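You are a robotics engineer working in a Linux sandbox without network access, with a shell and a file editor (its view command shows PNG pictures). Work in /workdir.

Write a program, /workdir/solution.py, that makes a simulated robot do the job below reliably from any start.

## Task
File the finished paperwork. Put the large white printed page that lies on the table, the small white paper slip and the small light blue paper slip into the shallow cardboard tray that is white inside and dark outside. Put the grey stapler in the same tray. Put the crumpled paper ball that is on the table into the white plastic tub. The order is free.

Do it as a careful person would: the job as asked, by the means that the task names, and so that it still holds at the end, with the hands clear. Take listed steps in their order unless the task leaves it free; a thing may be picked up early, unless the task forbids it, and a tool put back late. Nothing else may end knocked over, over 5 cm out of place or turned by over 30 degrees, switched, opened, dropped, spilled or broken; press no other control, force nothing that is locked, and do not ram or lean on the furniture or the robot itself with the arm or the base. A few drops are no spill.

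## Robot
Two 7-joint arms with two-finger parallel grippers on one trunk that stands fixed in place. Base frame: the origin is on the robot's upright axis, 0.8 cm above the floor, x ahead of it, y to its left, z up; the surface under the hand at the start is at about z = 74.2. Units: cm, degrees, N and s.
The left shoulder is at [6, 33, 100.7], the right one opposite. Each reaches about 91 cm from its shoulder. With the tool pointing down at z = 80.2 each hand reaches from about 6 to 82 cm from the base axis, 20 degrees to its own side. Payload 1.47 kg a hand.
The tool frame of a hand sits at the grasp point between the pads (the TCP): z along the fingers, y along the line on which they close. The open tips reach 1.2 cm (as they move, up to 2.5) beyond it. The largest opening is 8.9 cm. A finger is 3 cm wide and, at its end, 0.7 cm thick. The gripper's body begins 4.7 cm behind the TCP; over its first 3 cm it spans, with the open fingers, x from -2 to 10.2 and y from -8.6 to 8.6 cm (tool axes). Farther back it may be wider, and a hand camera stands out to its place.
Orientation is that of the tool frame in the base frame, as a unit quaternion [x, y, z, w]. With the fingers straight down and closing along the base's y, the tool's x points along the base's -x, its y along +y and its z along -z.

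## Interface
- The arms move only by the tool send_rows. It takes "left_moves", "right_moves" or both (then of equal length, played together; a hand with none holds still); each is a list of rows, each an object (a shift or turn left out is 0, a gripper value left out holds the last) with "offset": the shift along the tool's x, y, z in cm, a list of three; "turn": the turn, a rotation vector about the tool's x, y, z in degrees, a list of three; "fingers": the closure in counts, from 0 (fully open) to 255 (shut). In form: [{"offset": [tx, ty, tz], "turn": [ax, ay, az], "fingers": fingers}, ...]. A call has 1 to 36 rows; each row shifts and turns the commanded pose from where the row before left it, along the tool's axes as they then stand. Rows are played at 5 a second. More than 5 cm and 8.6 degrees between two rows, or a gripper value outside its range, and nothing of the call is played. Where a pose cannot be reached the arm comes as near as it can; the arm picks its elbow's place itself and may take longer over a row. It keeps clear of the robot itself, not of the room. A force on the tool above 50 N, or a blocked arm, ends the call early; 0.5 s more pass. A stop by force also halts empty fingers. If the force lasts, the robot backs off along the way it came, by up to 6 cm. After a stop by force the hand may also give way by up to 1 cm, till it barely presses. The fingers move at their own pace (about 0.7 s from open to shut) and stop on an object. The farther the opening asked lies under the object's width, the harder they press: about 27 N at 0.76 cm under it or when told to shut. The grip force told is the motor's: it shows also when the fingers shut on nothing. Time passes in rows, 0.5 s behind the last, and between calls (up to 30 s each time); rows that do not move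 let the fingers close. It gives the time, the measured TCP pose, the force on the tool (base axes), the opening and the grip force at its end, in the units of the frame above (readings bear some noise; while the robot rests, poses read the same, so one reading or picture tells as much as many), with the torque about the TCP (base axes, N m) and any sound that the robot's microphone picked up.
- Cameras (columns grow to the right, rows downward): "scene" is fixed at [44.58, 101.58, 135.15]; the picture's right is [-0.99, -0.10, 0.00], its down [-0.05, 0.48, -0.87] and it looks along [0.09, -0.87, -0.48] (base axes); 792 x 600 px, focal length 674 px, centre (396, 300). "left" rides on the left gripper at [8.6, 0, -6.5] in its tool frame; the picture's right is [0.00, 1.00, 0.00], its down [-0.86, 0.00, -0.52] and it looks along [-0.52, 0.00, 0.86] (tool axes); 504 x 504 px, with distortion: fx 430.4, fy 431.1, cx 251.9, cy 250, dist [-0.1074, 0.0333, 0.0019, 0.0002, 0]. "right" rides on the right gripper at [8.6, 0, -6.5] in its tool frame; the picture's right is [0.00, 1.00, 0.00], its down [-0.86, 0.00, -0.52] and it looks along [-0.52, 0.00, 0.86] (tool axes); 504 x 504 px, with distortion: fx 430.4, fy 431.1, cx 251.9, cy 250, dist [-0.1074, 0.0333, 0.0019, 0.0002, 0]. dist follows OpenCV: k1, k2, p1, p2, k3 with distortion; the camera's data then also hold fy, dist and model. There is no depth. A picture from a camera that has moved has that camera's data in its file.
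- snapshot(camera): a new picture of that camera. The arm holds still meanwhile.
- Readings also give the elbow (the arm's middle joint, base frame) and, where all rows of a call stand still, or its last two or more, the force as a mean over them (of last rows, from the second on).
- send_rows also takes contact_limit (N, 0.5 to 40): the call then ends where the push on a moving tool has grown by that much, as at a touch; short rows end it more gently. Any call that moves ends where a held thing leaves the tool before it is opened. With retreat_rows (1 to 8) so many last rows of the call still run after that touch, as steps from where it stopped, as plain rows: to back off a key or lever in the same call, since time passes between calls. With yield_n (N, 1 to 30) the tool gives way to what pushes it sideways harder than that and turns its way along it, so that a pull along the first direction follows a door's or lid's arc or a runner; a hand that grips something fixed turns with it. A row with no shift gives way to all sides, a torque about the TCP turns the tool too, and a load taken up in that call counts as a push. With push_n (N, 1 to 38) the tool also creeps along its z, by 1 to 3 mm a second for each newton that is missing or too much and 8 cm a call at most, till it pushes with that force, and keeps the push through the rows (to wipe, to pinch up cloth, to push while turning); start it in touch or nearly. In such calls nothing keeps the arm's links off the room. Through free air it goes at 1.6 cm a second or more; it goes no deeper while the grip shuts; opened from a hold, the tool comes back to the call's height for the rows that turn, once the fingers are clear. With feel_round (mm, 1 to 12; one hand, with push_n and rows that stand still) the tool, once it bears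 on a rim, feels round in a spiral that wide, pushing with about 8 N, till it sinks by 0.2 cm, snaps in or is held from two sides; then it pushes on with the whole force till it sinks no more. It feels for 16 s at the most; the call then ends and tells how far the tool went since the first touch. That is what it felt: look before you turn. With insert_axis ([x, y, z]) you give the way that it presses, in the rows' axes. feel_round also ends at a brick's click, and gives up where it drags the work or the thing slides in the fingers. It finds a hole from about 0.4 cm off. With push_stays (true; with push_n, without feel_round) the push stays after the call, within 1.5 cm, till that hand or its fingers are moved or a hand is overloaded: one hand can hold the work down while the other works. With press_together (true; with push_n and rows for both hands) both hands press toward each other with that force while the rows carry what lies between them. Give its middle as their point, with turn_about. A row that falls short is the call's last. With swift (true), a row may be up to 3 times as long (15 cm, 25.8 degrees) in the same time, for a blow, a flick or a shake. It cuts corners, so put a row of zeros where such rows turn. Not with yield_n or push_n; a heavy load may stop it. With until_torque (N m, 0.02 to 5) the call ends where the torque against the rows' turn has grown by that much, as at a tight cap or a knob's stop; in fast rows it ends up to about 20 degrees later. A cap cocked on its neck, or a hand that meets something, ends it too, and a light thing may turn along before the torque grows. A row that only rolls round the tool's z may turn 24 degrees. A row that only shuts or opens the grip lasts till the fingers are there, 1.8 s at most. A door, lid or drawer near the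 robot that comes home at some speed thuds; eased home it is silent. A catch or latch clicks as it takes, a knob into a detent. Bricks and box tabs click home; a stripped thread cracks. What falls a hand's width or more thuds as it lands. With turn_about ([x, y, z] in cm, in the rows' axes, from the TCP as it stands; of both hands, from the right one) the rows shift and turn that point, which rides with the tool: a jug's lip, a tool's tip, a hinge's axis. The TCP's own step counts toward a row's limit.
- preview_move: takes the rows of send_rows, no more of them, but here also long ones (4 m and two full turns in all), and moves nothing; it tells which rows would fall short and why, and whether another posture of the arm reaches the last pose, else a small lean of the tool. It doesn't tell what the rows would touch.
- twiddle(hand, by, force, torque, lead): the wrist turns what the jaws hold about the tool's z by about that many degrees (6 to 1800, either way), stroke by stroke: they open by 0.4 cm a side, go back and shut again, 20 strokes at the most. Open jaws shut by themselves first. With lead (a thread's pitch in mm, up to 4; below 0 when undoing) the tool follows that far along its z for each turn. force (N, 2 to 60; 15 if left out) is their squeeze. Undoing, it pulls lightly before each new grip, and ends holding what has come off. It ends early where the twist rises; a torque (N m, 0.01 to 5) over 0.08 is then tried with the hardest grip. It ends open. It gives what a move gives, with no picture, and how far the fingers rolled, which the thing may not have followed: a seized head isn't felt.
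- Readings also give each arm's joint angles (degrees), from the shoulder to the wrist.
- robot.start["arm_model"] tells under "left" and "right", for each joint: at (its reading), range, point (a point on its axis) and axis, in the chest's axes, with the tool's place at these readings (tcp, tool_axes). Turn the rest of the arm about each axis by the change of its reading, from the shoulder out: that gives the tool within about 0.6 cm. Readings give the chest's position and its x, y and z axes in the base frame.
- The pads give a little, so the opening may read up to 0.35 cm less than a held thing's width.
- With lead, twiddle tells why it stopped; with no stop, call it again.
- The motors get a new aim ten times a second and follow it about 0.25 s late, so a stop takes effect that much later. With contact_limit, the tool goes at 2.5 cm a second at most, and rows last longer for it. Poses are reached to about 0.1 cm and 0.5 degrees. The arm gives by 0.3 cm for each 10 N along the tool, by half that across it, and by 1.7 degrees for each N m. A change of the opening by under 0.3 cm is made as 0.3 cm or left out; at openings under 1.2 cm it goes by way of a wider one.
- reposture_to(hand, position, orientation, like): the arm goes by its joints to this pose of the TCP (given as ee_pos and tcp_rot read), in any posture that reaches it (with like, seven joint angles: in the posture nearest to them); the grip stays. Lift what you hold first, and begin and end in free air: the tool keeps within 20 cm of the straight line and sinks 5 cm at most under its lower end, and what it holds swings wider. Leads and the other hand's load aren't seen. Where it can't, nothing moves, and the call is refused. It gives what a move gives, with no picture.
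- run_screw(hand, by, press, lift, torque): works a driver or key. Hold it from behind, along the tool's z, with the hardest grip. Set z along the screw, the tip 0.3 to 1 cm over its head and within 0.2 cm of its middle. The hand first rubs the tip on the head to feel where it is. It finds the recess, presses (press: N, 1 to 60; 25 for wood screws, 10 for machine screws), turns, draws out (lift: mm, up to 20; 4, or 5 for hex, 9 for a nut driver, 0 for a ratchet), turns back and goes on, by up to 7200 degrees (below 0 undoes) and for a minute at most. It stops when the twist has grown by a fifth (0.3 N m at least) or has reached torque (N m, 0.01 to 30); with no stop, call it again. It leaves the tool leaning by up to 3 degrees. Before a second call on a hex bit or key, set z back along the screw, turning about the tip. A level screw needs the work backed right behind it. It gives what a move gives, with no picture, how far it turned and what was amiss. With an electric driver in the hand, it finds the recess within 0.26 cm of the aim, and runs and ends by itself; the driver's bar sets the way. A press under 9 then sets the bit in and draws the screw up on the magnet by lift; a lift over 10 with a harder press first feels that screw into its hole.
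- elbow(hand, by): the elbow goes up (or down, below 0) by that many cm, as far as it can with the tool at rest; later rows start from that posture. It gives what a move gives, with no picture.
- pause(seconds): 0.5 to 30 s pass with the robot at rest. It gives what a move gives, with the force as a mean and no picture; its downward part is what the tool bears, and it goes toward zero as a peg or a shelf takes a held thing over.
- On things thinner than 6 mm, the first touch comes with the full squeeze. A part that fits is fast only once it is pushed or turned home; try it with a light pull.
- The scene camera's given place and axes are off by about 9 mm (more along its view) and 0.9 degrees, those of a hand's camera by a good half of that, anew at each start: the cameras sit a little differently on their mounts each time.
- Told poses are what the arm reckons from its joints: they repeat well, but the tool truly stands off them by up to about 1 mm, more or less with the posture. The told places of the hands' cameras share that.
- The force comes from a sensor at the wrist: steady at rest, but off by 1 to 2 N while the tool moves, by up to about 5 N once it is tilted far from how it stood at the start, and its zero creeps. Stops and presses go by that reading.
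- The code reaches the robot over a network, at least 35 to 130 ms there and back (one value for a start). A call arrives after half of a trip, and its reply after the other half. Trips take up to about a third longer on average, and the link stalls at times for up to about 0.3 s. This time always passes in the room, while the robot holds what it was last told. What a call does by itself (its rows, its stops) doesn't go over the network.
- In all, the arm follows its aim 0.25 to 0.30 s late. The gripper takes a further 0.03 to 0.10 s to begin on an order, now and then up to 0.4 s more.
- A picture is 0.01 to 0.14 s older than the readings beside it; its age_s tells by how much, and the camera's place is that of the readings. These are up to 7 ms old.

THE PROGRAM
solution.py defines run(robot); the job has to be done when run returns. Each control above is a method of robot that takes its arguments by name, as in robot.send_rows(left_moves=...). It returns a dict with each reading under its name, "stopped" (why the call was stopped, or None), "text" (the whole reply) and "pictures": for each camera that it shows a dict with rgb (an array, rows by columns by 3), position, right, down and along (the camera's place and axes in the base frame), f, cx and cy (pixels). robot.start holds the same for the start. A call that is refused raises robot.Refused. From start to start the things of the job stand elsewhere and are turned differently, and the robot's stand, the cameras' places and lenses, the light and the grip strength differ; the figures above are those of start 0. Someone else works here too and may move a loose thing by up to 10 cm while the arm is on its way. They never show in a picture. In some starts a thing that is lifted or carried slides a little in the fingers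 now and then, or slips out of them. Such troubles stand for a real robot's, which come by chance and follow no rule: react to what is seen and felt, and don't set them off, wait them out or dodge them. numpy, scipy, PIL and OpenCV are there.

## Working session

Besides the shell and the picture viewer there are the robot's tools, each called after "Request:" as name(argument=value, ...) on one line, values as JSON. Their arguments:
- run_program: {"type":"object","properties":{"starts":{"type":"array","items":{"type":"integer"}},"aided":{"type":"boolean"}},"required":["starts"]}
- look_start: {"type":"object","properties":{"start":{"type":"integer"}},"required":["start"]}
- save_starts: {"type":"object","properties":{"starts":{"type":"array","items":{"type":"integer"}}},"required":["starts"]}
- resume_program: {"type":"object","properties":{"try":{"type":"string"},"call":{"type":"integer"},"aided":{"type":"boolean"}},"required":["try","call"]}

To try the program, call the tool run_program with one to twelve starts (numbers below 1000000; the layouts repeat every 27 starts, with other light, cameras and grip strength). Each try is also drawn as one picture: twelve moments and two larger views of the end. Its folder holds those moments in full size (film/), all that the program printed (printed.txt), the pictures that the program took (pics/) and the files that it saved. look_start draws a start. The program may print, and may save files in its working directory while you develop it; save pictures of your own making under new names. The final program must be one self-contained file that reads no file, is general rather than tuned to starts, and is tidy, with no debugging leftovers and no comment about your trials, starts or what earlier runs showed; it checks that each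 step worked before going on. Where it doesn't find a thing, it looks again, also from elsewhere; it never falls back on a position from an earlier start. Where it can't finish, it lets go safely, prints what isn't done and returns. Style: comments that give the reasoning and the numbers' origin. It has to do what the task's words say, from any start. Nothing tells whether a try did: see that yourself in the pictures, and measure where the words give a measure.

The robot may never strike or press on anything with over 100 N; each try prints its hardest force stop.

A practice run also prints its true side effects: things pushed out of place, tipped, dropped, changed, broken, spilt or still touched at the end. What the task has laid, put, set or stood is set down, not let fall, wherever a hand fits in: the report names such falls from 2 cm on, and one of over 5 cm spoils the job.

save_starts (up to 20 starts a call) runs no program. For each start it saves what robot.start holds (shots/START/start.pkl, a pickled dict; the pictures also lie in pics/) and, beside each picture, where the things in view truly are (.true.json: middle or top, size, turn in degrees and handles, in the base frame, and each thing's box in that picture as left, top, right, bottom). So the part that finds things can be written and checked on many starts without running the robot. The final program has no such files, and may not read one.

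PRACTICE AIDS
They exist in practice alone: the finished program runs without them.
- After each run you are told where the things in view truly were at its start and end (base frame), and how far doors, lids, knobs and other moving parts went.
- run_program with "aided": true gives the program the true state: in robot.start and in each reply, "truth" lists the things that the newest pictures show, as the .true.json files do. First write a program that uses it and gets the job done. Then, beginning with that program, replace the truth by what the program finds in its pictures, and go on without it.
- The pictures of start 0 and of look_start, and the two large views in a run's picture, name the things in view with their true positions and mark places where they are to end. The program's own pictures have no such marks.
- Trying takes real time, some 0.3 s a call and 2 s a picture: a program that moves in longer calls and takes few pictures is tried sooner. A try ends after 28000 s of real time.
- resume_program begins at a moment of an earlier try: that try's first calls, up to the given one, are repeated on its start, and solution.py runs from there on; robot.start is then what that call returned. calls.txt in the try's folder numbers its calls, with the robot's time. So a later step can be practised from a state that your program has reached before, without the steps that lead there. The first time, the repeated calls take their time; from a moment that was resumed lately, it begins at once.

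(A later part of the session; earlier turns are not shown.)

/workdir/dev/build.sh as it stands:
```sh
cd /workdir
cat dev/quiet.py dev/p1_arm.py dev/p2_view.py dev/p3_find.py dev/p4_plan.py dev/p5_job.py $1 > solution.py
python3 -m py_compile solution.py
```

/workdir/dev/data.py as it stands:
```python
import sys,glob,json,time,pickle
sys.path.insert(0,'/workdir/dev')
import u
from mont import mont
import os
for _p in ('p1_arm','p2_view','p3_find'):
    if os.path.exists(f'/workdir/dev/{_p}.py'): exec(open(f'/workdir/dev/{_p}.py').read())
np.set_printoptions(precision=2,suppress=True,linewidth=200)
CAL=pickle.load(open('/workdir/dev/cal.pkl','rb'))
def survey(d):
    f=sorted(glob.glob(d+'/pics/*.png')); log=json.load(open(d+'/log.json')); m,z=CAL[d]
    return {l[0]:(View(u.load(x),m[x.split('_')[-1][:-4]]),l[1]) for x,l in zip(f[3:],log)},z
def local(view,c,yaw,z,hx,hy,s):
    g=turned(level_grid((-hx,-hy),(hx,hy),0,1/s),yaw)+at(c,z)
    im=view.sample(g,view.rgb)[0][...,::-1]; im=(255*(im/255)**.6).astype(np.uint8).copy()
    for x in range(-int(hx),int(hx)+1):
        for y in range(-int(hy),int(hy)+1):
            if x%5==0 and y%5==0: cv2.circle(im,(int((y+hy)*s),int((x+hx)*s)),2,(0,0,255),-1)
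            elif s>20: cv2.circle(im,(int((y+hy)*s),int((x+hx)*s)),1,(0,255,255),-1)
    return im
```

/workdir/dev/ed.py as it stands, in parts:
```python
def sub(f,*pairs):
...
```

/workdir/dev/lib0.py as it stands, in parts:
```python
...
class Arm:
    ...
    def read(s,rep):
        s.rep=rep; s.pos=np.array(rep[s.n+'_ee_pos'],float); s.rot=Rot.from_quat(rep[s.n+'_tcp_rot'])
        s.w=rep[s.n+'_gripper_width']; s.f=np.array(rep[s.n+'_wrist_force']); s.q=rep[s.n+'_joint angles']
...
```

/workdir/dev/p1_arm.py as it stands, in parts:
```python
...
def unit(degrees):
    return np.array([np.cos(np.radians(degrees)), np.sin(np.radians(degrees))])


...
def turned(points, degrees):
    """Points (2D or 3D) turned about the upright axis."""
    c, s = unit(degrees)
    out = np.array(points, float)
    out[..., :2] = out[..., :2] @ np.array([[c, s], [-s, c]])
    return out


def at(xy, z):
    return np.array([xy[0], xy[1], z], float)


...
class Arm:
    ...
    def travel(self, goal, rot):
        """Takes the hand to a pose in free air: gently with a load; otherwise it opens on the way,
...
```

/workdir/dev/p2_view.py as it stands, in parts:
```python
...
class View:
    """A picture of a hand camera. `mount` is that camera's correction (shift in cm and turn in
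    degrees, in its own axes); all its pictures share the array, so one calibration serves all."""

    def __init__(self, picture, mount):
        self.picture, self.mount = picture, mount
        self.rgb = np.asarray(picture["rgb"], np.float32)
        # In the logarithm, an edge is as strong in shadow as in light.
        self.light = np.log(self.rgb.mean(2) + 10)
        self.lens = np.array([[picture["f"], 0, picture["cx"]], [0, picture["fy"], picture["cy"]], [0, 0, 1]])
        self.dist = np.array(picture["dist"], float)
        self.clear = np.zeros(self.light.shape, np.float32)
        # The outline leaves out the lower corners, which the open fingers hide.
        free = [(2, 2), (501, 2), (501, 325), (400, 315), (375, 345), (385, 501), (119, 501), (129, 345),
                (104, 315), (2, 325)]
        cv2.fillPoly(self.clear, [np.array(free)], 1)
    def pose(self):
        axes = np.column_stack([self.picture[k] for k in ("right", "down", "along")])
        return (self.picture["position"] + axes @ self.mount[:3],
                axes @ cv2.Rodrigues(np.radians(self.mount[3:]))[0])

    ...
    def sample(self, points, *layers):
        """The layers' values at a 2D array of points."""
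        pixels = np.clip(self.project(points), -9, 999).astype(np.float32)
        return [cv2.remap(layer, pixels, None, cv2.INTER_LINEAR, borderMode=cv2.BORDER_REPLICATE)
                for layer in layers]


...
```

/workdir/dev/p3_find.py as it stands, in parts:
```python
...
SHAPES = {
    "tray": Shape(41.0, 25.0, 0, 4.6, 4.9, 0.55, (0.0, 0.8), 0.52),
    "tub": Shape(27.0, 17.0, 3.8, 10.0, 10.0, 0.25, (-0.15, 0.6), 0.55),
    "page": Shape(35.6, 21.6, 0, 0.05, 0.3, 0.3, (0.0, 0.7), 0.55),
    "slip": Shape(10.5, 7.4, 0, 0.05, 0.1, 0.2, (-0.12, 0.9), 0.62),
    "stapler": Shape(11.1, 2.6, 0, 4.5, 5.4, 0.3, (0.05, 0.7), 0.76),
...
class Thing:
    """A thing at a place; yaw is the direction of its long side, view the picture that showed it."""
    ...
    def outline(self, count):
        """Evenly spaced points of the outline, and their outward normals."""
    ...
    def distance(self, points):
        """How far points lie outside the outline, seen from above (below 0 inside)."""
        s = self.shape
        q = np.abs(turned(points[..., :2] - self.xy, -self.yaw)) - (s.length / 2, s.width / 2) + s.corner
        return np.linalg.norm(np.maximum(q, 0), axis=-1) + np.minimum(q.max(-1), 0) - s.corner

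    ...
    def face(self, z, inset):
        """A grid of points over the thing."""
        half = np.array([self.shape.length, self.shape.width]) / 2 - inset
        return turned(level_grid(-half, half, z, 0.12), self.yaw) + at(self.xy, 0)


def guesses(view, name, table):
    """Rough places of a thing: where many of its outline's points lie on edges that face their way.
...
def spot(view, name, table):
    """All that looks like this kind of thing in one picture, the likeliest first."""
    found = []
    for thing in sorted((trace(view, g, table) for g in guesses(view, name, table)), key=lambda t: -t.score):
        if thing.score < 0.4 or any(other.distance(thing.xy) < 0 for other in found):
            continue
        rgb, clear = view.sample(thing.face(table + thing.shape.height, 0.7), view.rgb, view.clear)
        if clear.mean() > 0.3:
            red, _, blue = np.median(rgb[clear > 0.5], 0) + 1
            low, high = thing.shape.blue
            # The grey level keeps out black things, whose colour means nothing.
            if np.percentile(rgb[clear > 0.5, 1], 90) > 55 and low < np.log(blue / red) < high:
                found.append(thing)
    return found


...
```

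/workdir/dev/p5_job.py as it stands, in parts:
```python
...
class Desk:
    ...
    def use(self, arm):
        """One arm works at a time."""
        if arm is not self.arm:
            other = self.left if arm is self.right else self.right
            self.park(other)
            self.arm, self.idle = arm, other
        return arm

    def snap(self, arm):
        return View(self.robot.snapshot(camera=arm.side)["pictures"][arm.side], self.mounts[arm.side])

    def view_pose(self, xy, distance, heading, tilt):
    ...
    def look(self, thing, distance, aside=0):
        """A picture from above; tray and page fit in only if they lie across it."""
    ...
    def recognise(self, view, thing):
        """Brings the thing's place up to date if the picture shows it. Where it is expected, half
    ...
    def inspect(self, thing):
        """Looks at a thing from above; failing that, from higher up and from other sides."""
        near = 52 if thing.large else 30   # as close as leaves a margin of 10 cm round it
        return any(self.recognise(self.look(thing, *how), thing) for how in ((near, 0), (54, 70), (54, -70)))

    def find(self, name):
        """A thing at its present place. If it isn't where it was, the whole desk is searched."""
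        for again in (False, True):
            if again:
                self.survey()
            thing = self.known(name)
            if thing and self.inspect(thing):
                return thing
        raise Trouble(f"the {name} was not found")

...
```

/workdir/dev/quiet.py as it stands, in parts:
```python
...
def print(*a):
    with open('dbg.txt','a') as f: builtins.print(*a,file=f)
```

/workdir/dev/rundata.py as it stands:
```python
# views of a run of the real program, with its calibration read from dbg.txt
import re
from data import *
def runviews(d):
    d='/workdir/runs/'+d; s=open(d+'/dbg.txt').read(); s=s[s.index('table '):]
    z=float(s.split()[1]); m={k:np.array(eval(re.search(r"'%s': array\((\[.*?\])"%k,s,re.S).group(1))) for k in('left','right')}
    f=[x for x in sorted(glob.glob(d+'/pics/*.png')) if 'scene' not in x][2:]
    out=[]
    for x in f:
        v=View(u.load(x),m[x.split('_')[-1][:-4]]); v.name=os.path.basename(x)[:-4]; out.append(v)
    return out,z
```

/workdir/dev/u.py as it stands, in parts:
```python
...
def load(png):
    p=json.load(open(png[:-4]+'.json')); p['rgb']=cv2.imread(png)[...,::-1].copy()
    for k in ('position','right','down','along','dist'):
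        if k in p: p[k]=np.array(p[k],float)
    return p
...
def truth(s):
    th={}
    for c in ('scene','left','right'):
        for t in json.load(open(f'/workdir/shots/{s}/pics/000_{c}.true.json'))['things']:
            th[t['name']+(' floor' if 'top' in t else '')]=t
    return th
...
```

```bash
cd /workdir/dev && cat > t_gate.py <<'E'
import sys; sys.path.insert(0,'/workdir/dev')
from rundata import *
cv2.setNumThreads(1)
runs=sorted(os.path.basename(d) for d in glob.glob('/workdir/runs/01[4-9]*'))[int(sys.argv[1])::2]
out=[]
for run in runs:
    V,z=runviews(run); s=open(f'/workdir/runs/{run}/dbg.txt').read()
    st=re.search(r'table \S+ \[([^\]]*)\] (\S+)',s); station=np.array(st.group(1).split(),float); inward=float(st.group(2))
    T=[Thing(n,np.array(p.split(),float),float(y)) for n,p,y in re.findall(r'(\w+) \[([^\]]*)\] (\S+) \S+;',re.search('survey.*',s).group(0))]
    page=[t for t in T if t.name=='page'][0]
    for i,v in enumerate(V[:15]):
        for name in ('ball','slip','stapler'):
            found=[]
            for t in sorted((trace(v,g,z) for g in guesses(v,name,z)),key=lambda t:-t.score):
                if t.score<.5 or any(o.distance(t.xy)<0 for o in found): continue
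                found.append(t)
                rgb,clear=v.sample(t.face(z+t.shape.height,.7),v.rgb,v.clear)
                if clear.mean()<=.3: continue
                r,_,b=np.median(rgb[clear>.5],0)+1
                p,n=t.outline(48); o,=v.sample(np.dstack([(p+n*1.0)[None],np.full((1,48),z+t.shape.height)]),v.rgb)
                true=any(k.name==name and np.linalg.norm(k.xy-t.xy)<1.8 for k in T)
                free=(t.xy-station)@unit(inward)>0 and all(min(k.distance(t.xy),t.distance(k.xy))>0 for k in T)
                if true or free: out.append((run,v.name,i,name,true,t.score,np.percentile(rgb[clear>.5,1],90),np.median(o[...,1]),np.log(b/r),*turned(t.xy-page.xy,-inward)))
pickle.dump(out,open(f'/tmp/gate{sys.argv[1]}.pkl','wb'))
E
export OMP_NUM_THREADS=1 OPENBLAS_NUM_THREADS=1; time (python3 t_gate.py 0 & python3 t_gate.py 1; wait)
cat > /tmp/c.py <<'E'
import pickle,numpy as np
R=pickle.load(open('/tmp/gate0.pkl','rb'))+pickle.load(open('/tmp/gate1.pkl','rb'))
B={'ball':(-.05,.6,.68),'slip':(-.12,.9,.62),'stapler':(.05,.7,.76)}
for n,(lo,hi,sure) in B.items():
    T=np.array([r[5:9] for r in R if r[3]==n and r[4]]); print(n,len(T),'true p90',np.percentile(T[:,1],[0,1,5,20,50]).round(),'blue',np.percentile(T[:,3],[0,1,50,99,100]).round(2))
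    F=sorted([r for r in R if r[3]==n and not r[4] and lo-.05<r[8]<hi+.05 and r[5]>sure-.06],key=lambda r:-r[5]); print(len(F))
    for r in F[:14]: print('  ',r[0],r[1],*np.round(r[5:],2))
E
python3 /tmp/c.py
```

```text
ball 275 true p90 [ 15.  52.  81. 103. 117.] blue [0.06 0.11 0.26 0.39 0.42]
11
   017_start223 051_right 0.76 93.35 21.32 0.23 -7.69 73.23
   017_start222 046_right 0.71 63.39 10.58 0.43 4.81 68.65
   014_start202 048_right 0.69 82.34 29.31 0.26 9.08 74.58
   014_start203 045_right 0.68 88.14 9.72 0.28 -4.77 78.78
   014_start206 045_right 0.68 72.41 22.65 0.35 8.73 68.51
   017_start229 051_right 0.67 67.29 22.32 0.22 9.45 74.16
   015_start202 051_right 0.65 79.17 31.39 0.26 9.31 74.07
   015_start212 046_right 0.65 85.57 47.78 0.31 9.5 71.19
   017_start221 046_right 0.65 71.62 21.55 0.23 -6.76 78.59
   015_start211 046_right 0.63 155.63 59.03 0.18 -3.61 78.12
   017_start225 050_right 0.63 98.12 13.4 0.11 -5.09 71.42
slip 568 true p90 [ 53.  74.  98. 118. 136.] blue [0.05 0.09 0.28 0.64 0.66]
14
   017_start226 031_left 0.86 42.63 39.5 0.15 23.85 79.37
   014_start206 030_left 0.85 31.0 31.38 0.14 23.89 79.32
   016_start214 026_right 0.65 67.94 39.97 0.64 17.21 81.21
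   015_start209 014_right 0.62 105.14 66.52 -0.13 44.53 -18.63
   014_start203 045_right 0.61 62.29 36.65 0.63 17.17 81.25
   017_start230 025_right 0.6 64.15 38.8 0.66 17.09 81.04
   016_start218 033_left 0.6 36.36 35.42 0.09 24.0 79.44
   017_start221 024_right 0.59 66.04 39.18 0.67 17.05 80.96
   014_start204 059_right 0.59 83.33 49.28 -0.09 45.57 -20.32
   017_start230 051_right 0.59 71.04 43.88 0.65 17.1 81.06
   015_start210 024_right 0.58 73.86 41.15 0.48 17.37 81.41
   017_start221 046_right 0.57 68.71 40.47 0.66 17.06 81.0
   015_start210 046_right 0.57 74.91 42.7 0.48 17.4 81.45
   014_start204 017_right 0.56 78.0 47.81 -0.09 45.58 -20.34
stapler 83 true p90 [ 97. 103. 120. 131. 142.] blue [0.26 0.26 0.37 0.48 0.48]
3
   016_start214 009_left 0.72 95.89 18.59 0.08 42.62 31.59
   017_start228 033_left 0.71 111.0 24.51 0.15 41.01 42.17
   016_start213 035_left 0.71 115.71 26.63 0.2 40.9 42.39
real	0m53.298s
user	1m38.367s
sys	0m3.346s
```

```bash
cd /workdir/dev && cat > /tmp/e.py <<'E'
from ed import sub
sub('p3_find.py',
(('''            # The grey level keeps''','''                found.append(thing)
    return found'''),'''            # Paper reads 70 and more, black plastic under 45; in deep shadow it is still twice as light as the table.
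            points, normals = thing.outline(48)
            around, = view.sample(np.array([[at(p, z) for p in points + normals]]), view.rgb)
            light = np.percentile(rgb[clear > 0.5, 1], 90) > min(55, 2 * np.median(around[..., 1]))
            if light and low < np.log(blue / red) < high:
'''),
('''    found = []
    for thing in sorted((trace''','''    found, z = [], table + SHAPES[name].height
    for thing in sorted((trace'''),
('thing.face(table + thing.shape.height, 0.7)','thing.face(z, 0.7)'),
)
sub('p2_view.py',
('''all its pictures share the array, so one calibration serves all."""

    def __init__(self, picture, mount):
        self.picture, self.mount = picture, mount
''','''all its pictures share the array, so one calibration serves all.
    `stand` is the arm that took it, and its pose."""

    def __init__(self, picture, mount, stand=None):
        self.picture, self.mount, self.stand = picture, mount, stand
'''))
sub('p5_job.py',
('''        return View(self.robot.snapshot(camera=arm.side)["pictures"][arm.side], self.mounts[arm.side])
''','''        picture = self.robot.snapshot(camera=arm.side)["pictures"][arm.side]
        return View(picture, self.mounts[arm.side], (arm, arm.pos, arm.rot))
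'''),
(('''        """Looks at a thing from above; failing''','''    def find('''),'''        """Looks at a thing from above; failing that, from higher up and from other sides. As the arm's
        own shadow can hide it, the last look is from where it was seen before."""
        near = 52 if thing.large else 30   # as close as leaves a margin of 10 cm round it
        if any(self.recognise(self.look(thing, *how), thing) for how in ((near, 0), (54, 70), (54, -70))):
            return True
        if self.arm.shut:
            return False
        arm, *pose = thing.view.stand
        self.use(arm).travel(*pose)
        return self.recognise(self.snap(arm), thing)

'''))
E
python3 - <<'E'
import sys; sys.path.insert(0,'.'); exec(open('/tmp/e.py').read())
E
sh build.sh; sed -n 1,20p u.py
```

```text
import json,pickle,numpy as np,cv2,glob,os
def proj(p,P):
    P=np.asarray(P,float)-np.asarray(p['position'])
    z=P@np.asarray(p['along']); z=np.where(z>1e-3,z,1e-3)
    x=P@np.asarray(p['right'])/z; y=P@np.asarray(p['down'])/z
    if 'dist' in p:
        k1,k2,p1,p2,k3=p['dist']; r=np.minimum(x*x+y*y,2); g=1+k1*r+k2*r*r+k3*r**3
        x,y=x*g+2*p1*x*y+p2*(r+2*x*x),y*g+p1*(r+2*y*y)+2*p2*x*y
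    return np.stack([p['cx']+p['f']*x,p['cy']+p.get('fy',p['f'])*y],-1)
def ray(p,uv):
    uv=np.asarray(uv,float).reshape(-1,1,2)
    K=np.array([[p['f'],0,p['cx']],[0,p.get('fy',p['f']),p['cy']],[0,0,1]])
    n=cv2.undistortPoints(uv,K,np.asarray(p.get('dist',np.zeros(5)),float)).reshape(-1,2)
    return n[:,:1]*np.asarray(p['right'])+n[:,1:]*np.asarray(p['down'])+np.asarray(p['along'])
def back(p,uv,z):
    d=ray(p,uv);o=np.asarray(p['position']);return o+d*((z-o[2])/d[:,2:])
def ortho(p,z,x0=-20,x1=100,y0=-90,y1=70,s=6,grid=True):
    X,Y=np.meshgrid(np.arange(x1,x0,-1/s),np.arange(y1,y0,-1/s),indexing='ij')
    uv=proj(p,np.stack([X,Y,np.full_like(X,z)],-1)).astype(np.float32)
    im=cv2.remap(np.ascontiguousarray(p['rgb'][...,::-1]),uv[...,0],uv[...,1],cv2.INTER_LINEAR)
```

Request:
save_starts(starts=[5000,5001,5002,5003,5004,5005,5006,5007,5008,5009,5010,5011,5012,5013,5014,5015,5016,5017,5018,5019])

```text
shots/5000: start.pkl, pics/000_scene.true.json, pics/000_right.true.json, pics/000_left.true.json
shots/5001: start.pkl, pics/000_scene.true.json, pics/000_right.true.json, pics/000_left.true.json
shots/5002: start.pkl, pics/000_scene.true.json, pics/000_right.true.json, pics/000_left.true.json
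shots/5003: start.pkl, pics/000_scene.true.json, pics/000_right.true.json, pics/000_left.true.json
shots/5004: start.pkl, pics/000_scene.true.json, pics/000_right.true.json, pics/000_left.true.json
shots/5005: start.pkl, pics/000_scene.true.json, pics/000_right.true.json, pics/000_left.true.json
shots/5006: start.pkl, pics/000_scene.true.json, pics/000_right.true.json, pics/000_left.true.json
shots/5007: start.pkl, pics/000_scene.true.json, pics/000_right.true.json, pics/000_left.true.json
shots/5008: start.pkl, pics/000_scene.true.json, pics/000_right.true.json, pics/000_left.true.json
shots/5009: start.pkl, pics/000_scene.true.json, pics/000_right.true.json, pics/000_left.true.json
shots/5010: start.pkl, pics/000_scene.true.json, pics/000_right.true.json, pics/000_left.true.json
shots/5011: start.pkl, pics/000_scene.true.json, pics/000_right.true.json, pics/000_left.true.json
shots/5012: start.pkl, pics/000_scene.true.json, pics/000_right.true.json, pics/000_left.true.json
shots/5013: start.pkl, pics/000_scene.true.json, pics/000_right.true.json, pics/000_left.true.json
shots/5014: start.pkl, pics/000_scene.true.json, pics/000_right.true.json, pics/000_left.true.json
shots/5015: start.pkl, pics/000_scene.true.json, pics/000_right.true.json, pics/000_left.true.json
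shots/5016: start.pkl, pics/000_scene.true.json, pics/000_right.true.json, pics/000_left.true.json
shots/5017: start.pkl, pics/000_scene.true.json, pics/000_right.true.json, pics/000_left.true.json
shots/5018: start.pkl, pics/000_scene.true.json, pics/000_right.true.json, pics/000_left.true.json
shots/5019: start.pkl, pics/000_scene.true.json, pics/000_right.true.json, pics/000_left.true.json
```

```bash
cd /workdir/dev && sed -n 28,44p u.py; cat > /tmp/d.py <<'E'
import u,numpy as np
for n in list(range(5000,5020)):
    o=[]
    for k in (n,n%27):
        T=u.truth(k); o.append([np.round(T[x]['centre'][:2]).astype(int).tolist() if x in T else None for x in('first printed page','paper ball','white tub')])
    print(n,n%27,*o)
E
python3 /tmp/d.py 2>&1 || PYTHONPATH=. python3 /tmp/d.py
```

```text
def load(png):
    p=json.load(open(png[:-4]+'.json')); p['rgb']=cv2.imread(png)[...,::-1].copy()
    for k in ('position','right','down','along','dist'):
        if k in p: p[k]=np.array(p[k],float)
    return p
def start(s): return pickle.load(open(f'/workdir/shots/{s}/start.pkl','rb'))
def truth(s):
    th={}
    for c in ('scene','left','right'):
        for t in json.load(open(f'/workdir/shots/{s}/pics/000_{c}.true.json'))['things']:
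            th[t['name']+(' floor' if 'top' in t else '')]=t
    return th
def tri(obs):
    A=np.zeros((3,3));b=np.zeros(3)
    for p,uv in obs:
        d=ray(p,uv)[0];d/=np.linalg.norm(d);M=np.eye(3)-np.outer(d,d);A+=M;b+=M@p['position']
    X=np.linalg.solve(A,b); return X.round(1),[np.linalg.norm(proj(p,X)-uv).round(1) for p,uv in obs]
Traceback (most recent call last):
  File "/tmp/d.py", line 1, in <module>
    import u,numpy as np
ModuleNotFoundError: No module named 'u'Traceback (most recent call last):
  File "/tmp/d.py", line 1, in <module>
    import u,numpy as np
  File "/workdir/dev/u.py", line 1, in <module>
    import json,pickle,numpy as np,cv2,glob,os
ModuleNotFoundError: No module named 'cv2'
```

```bash
cd /workdir/dev && cp /tmp/d.py t_d.py && python3 t_d.py
```

```text
5000 5 [[38, -37], [71, 4], [42, 18]] [[38, -37], [71, 4], [42, 18]]
5001 6 [[40, -15], [50, 10], [41, 31]] [[40, -15], [50, 10], [41, 31]]
5002 7 [[36, -24], [64, 21], [31, 28]] [[36, -24], [64, 21], [31, 28]]
5003 8 [[44, -33], [55, -8], [37, 24]] [[42, -13], [53, 12], [35, 44]]
5004 9 [[35, -21], [51, 4], [39, 26]] [[35, -21], [51, 4], [39, 26]]
5005 10 [[36, -19], [32, 12], [44, 25]] [[36, -19], [32, 12], [44, 25]]
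5006 11 [[38, -24], [48, 2], [45, 20]] [[38, -24], [48, 2], [45, 20]]
5007 12 [[36, -18], [32, 4], [42, 32]] [[36, -18], [32, 4], [42, 32]]
5008 13 [[43, -18], [60, 12], [55, 33]] [[43, -18], [60, 12], [55, 33]]
5009 14 [[37, -13], [51, 15], [34, 38]] [[37, -13], [51, 15], [34, 38]]
5010 15 [[34, -25], [51, 8], [34, 33]] [[34, -25], [51, 8], [34, 33]]
5011 16 [[34, -21], [57, 20], [32, 36]] [[34, -21], [57, 20], [32, 36]]
5012 17 [[40, -23], [56, 0], [54, 24]] [[40, -23], [56, 0], [54, 24]]
5013 18 [[37, -23], [66, 21], [35, 29]] [[37, -23], [66, 21], [35, 29]]
5014 19 [[34, -17], [55, 31], [33, 37]] [[34, -17], [55, 31], [33, 37]]
5015 20 [[39, -15], [60, 14], [33, 36]] [[39, -15], [60, 14], [33, 36]]
5016 21 [[34, -27], [49, 21], [36, 28]] [[34, -27], [49, 21], [36, 28]]
5017 22 [[36, -22], [65, 23], [42, 30]] [[36, -22], [65, 23], [42, 30]]
5018 23 [[36, -28], [69, 10], [49, 18]] [[35, -38], [68, 0], [48, 8]]
5019 24 [[34, -18], [58, 26], [34, 39]] [[34, -18], [58, 26], [34, 39]]
```

Request:
save_starts(starts=[5020,5021,5022,5023,5024,5025,5026,5027,5028,5029,5030,5031,5032,5033,5034,5035,5036,5037,5038,5039])

```text
shots/5020: start.pkl, pics/000_scene.true.json, pics/000_right.true.json, pics/000_left.true.json
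shots/5021: start.pkl, pics/000_scene.true.json, pics/000_right.true.json, pics/000_left.true.json
shots/5022: start.pkl, pics/000_scene.true.json, pics/000_right.true.json, pics/000_left.true.json
shots/5023: start.pkl, pics/000_scene.true.json, pics/000_right.true.json, pics/000_left.true.json
shots/5024: start.pkl, pics/000_scene.true.json, pics/000_right.true.json, pics/000_left.true.json
shots/5025: start.pkl, pics/000_scene.true.json, pics/000_right.true.json, pics/000_left.true.json
shots/5026: start.pkl, pics/000_scene.true.json, pics/000_right.true.json, pics/000_left.true.json
shots/5027: start.pkl, pics/000_scene.true.json, pics/000_right.true.json, pics/000_left.true.json
shots/5028: start.pkl, pics/000_scene.true.json, pics/000_right.true.json, pics/000_left.true.json
shots/5029: start.pkl, pics/000_scene.true.json, pics/000_right.true.json, pics/000_left.true.json
shots/5030: start.pkl, pics/000_scene.true.json, pics/000_right.true.json, pics/000_left.true.json
shots/5031: start.pkl, pics/000_scene.true.json, pics/000_right.true.json, pics/000_left.true.json
shots/5032: start.pkl, pics/000_scene.true.json, pics/000_right.true.json, pics/000_left.true.json
shots/5033: start.pkl, pics/000_scene.true.json, pics/000_right.true.json, pics/000_left.true.json
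shots/5034: start.pkl, pics/000_scene.true.json, pics/000_right.true.json, pics/000_left.true.json
shots/5035: start.pkl, pics/000_scene.true.json, pics/000_right.true.json, pics/000_left.true.json
shots/5036: start.pkl, pics/000_scene.true.json, pics/000_right.true.json, pics/000_left.true.json
shots/5037: start.pkl, pics/000_scene.true.json, pics/000_right.true.json, pics/000_left.true.json
shots/5038: start.pkl, pics/000_scene.true.json, pics/000_right.true.json, pics/000_left.true.json
shots/5039: start.pkl, pics/000_scene.true.json, pics/000_right.true.json, pics/000_left.true.json
```

Request:
save_starts(starts=[5040,5041,5042,5043,5044,5045,5046,5047,5048,5049,5050,5051,5052,5053,5054,5055,5056,5057,5058,5059])

```text
shots/5040: start.pkl, pics/000_scene.true.json, pics/000_right.true.json, pics/000_left.true.json
shots/5041: start.pkl, pics/000_scene.true.json, pics/000_right.true.json, pics/000_left.true.json
shots/5042: start.pkl, pics/000_scene.true.json, pics/000_right.true.json, pics/000_left.true.json
shots/5043: start.pkl, pics/000_scene.true.json, pics/000_right.true.json, pics/000_left.true.json
shots/5044: start.pkl, pics/000_scene.true.json, pics/000_right.true.json, pics/000_left.true.json
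shots/5045: start.pkl, pics/000_scene.true.json, pics/000_right.true.json, pics/000_left.true.json
shots/5046: start.pkl, pics/000_scene.true.json, pics/000_right.true.json, pics/000_left.true.json
shots/5047: start.pkl, pics/000_scene.true.json, pics/000_right.true.json, pics/000_left.true.json
shots/5048: start.pkl, pics/000_scene.true.json, pics/000_right.true.json, pics/000_left.true.json
shots/5049: start.pkl, pics/000_scene.true.json, pics/000_right.true.json, pics/000_left.true.json
shots/5050: start.pkl, pics/000_scene.true.json, pics/000_right.true.json, pics/000_left.true.json
shots/5051: start.pkl, pics/000_scene.true.json, pics/000_right.true.json, pics/000_left.true.json
shots/5052: start.pkl, pics/000_scene.true.json, pics/000_right.true.json, pics/000_left.true.json
shots/5053: start.pkl, pics/000_scene.true.json, pics/000_right.true.json, pics/000_left.true.json
shots/5054: start.pkl, pics/000_scene.true.json, pics/000_right.true.json, pics/000_left.true.json
shots/5055: start.pkl, pics/000_scene.true.json, pics/000_right.true.json, pics/000_left.true.json
shots/5056: start.pkl, pics/000_scene.true.json, pics/000_right.true.json, pics/000_left.true.json
shots/5057: start.pkl, pics/000_scene.true.json, pics/000_right.true.json, pics/000_left.true.json
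shots/5058: start.pkl, pics/000_scene.true.json, pics/000_right.true.json, pics/000_left.true.json
shots/5059: start.pkl, pics/000_scene.true.json, pics/000_right.true.json, pics/000_left.true.json
```

Request:
save_starts(starts=[5060,5061,5062,5063,5064,5065,5066,5067,5068,5069,5070,5071,5072,5073,5074,5075,5076,5077,5078,5079])

```text
shots/5060: start.pkl, pics/000_scene.true.json, pics/000_right.true.json, pics/000_left.true.json
shots/5061: start.pkl, pics/000_scene.true.json, pics/000_right.true.json, pics/000_left.true.json
shots/5062: start.pkl, pics/000_scene.true.json, pics/000_right.true.json, pics/000_left.true.json
shots/5063: start.pkl, pics/000_scene.true.json, pics/000_right.true.json, pics/000_left.true.json
shots/5064: start.pkl, pics/000_scene.true.json, pics/000_right.true.json, pics/000_left.true.json
shots/5065: start.pkl, pics/000_scene.true.json, pics/000_right.true.json, pics/000_left.true.json
shots/5066: start.pkl, pics/000_scene.true.json, pics/000_right.true.json, pics/000_left.true.json
shots/5067: start.pkl, pics/000_scene.true.json, pics/000_right.true.json, pics/000_left.true.json
shots/5068: start.pkl, pics/000_scene.true.json, pics/000_right.true.json, pics/000_left.true.json
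shots/5069: start.pkl, pics/000_scene.true.json, pics/000_right.true.json, pics/000_left.true.json
shots/5070: start.pkl, pics/000_scene.true.json, pics/000_right.true.json, pics/000_left.true.json
shots/5071: start.pkl, pics/000_scene.true.json, pics/000_right.true.json, pics/000_left.true.json
shots/5072: start.pkl, pics/000_scene.true.json, pics/000_right.true.json, pics/000_left.true.json
shots/5073: start.pkl, pics/000_scene.true.json, pics/000_right.true.json, pics/000_left.true.json
shots/5074: start.pkl, pics/000_scene.true.json, pics/000_right.true.json, pics/000_left.true.json
shots/5075: start.pkl, pics/000_scene.true.json, pics/000_right.true.json, pics/000_left.true.json
shots/5076: start.pkl, pics/000_scene.true.json, pics/000_right.true.json, pics/000_left.true.json
shots/5077: start.pkl, pics/000_scene.true.json, pics/000_right.true.json, pics/000_left.true.json
shots/5078: start.pkl, pics/000_scene.true.json, pics/000_right.true.json, pics/000_left.true.json
shots/5079: start.pkl, pics/000_scene.true.json, pics/000_right.true.json, pics/000_left.true.json
```

```bash
cd /workdir/dev && cat > t_d.py <<'E'
import u,numpy as np,os,collections
D=collections.defaultdict(list)
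for n in sorted(map(int,os.listdir('/workdir/shots'))):
    T=u.truth(n); D[n%27].append((tuple(np.round(T['first printed page']['centre'][:2]).astype(int).tolist()),n))
for k in range(27):
    c=collections.defaultdict(list)
    for p,n in D[k]: c[p].append(n)
    print(k,*[f'{p}x{len(v)}:{v[-1]}' for p,v in c.items()])
E
python3 t_d.py
```

```text
0 (38, -21)x1:0 (37, -31)x3:5076
1 (34, -26)x4:5077
2 (34, -32)x4:5078
3 (37, -19)x4:5079
4 (39, -25)x3:5053
5 (38, -37)x3:5027 (39, -27)x1:5054
6 (40, -15)x3:5055 (46, -20)x1:5028
7 (36, -24)x4:5056
8 (42, -13)x3:5057 (44, -33)x1:5003
9 (35, -21)x4:5058
10 (36, -19)x4:5059
11 (38, -24)x3:5033 (48, -14)x1:5060
12 (36, -18)x4:5061
13 (43, -18)x4:5062
14 (37, -13)x4:5063
15 (34, -25)x4:5064
16 (34, -21)x4:5065
17 (40, -23)x4:5066
18 (37, -23)x4:5067
19 (34, -17)x4:5068
20 (39, -15)x4:5069
21 (34, -27)x4:5070
22 (36, -22)x4:5071
23 (35, -38)x1:23 (36, -28)x3:5072
24 (34, -18)x4:5073
25 (36, -38)x1:25 (36, -28)x3:5074
26 (33, -24)x4:5075
```

```bash
cd /workdir/dev && export OMP_NUM_THREADS=1 OPENBLAS_NUM_THREADS=1; (python3 fake.py $(seq 27 80) > /tmp/f_a.txt 2>&1 & python3 fake.py $(seq 81 134) > /tmp/f_b.txt 2>&1; wait); cat /tmp/f_a.txt /tmp/f_b.txt | grep -vE '^[0-9]+ [0-9]+ [0-9]+' -A1 | uniq | cut -c1-150 | head -60
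```

```text
   HARD right file_slip 1016 [ 79. -11.  78.] [-36.  26.  36.] None
   HARD right file_slip 1017 [ 79. -11.  78.] [-36.  26.  36.] None
41 128 1411 5 [ 49. -16.] -7
--
   HARD right <lambda> 1061 [ 71. -52.  82.] [-8.  6. 45.] [-30.  76.   0.  29.  41.  95. -26.]
43 117 1217 4 [ 44. -41.] -9
--
   HARD right <lambda> 1061 [ 70. -52.  82.] [-7.  6. 45.] [-31.  74.  -0.  32.  40.  95. -28.]
60 117 1218 4 [ 38. -41.] -8
--
   HARD right file_slip 1016 [79. -8. 79.] [-37.  27.  36.] None
   HARD right file_slip 1017 [79. -8. 79.] [-37.  27.  36.] None
98 130 1418 5 [ 49. -13.] -8
--
   HARD right <lambda> 1061 [ 73. -39.  81.] [ 4. -3. 45.] [-20.  77.  -0.  27.  41.  96. -26.]
101 121 1300 4 [ 49. -30.] 5
Trouble with the ball: a place is out of the left hand's reach
102 122 1316 4 [ 35. -22.] 6
--
Trouble with the ball: a place is out of the left hand's reach
Not put away: ball
106 132 1313 9 [ 50. -41.] -7
--
Trouble with the ball: a place is out of the left hand's reach
112 123 1357 4 [ 34. -13.] 5
--
   HARD right <lambda> 1061 [ 73. -37.  83.] [ 8. -6. 45.] [-18.  78.   0.  22.  40. 100. -25.]
129 112 1173 4 [ 39. -34.] 7
```

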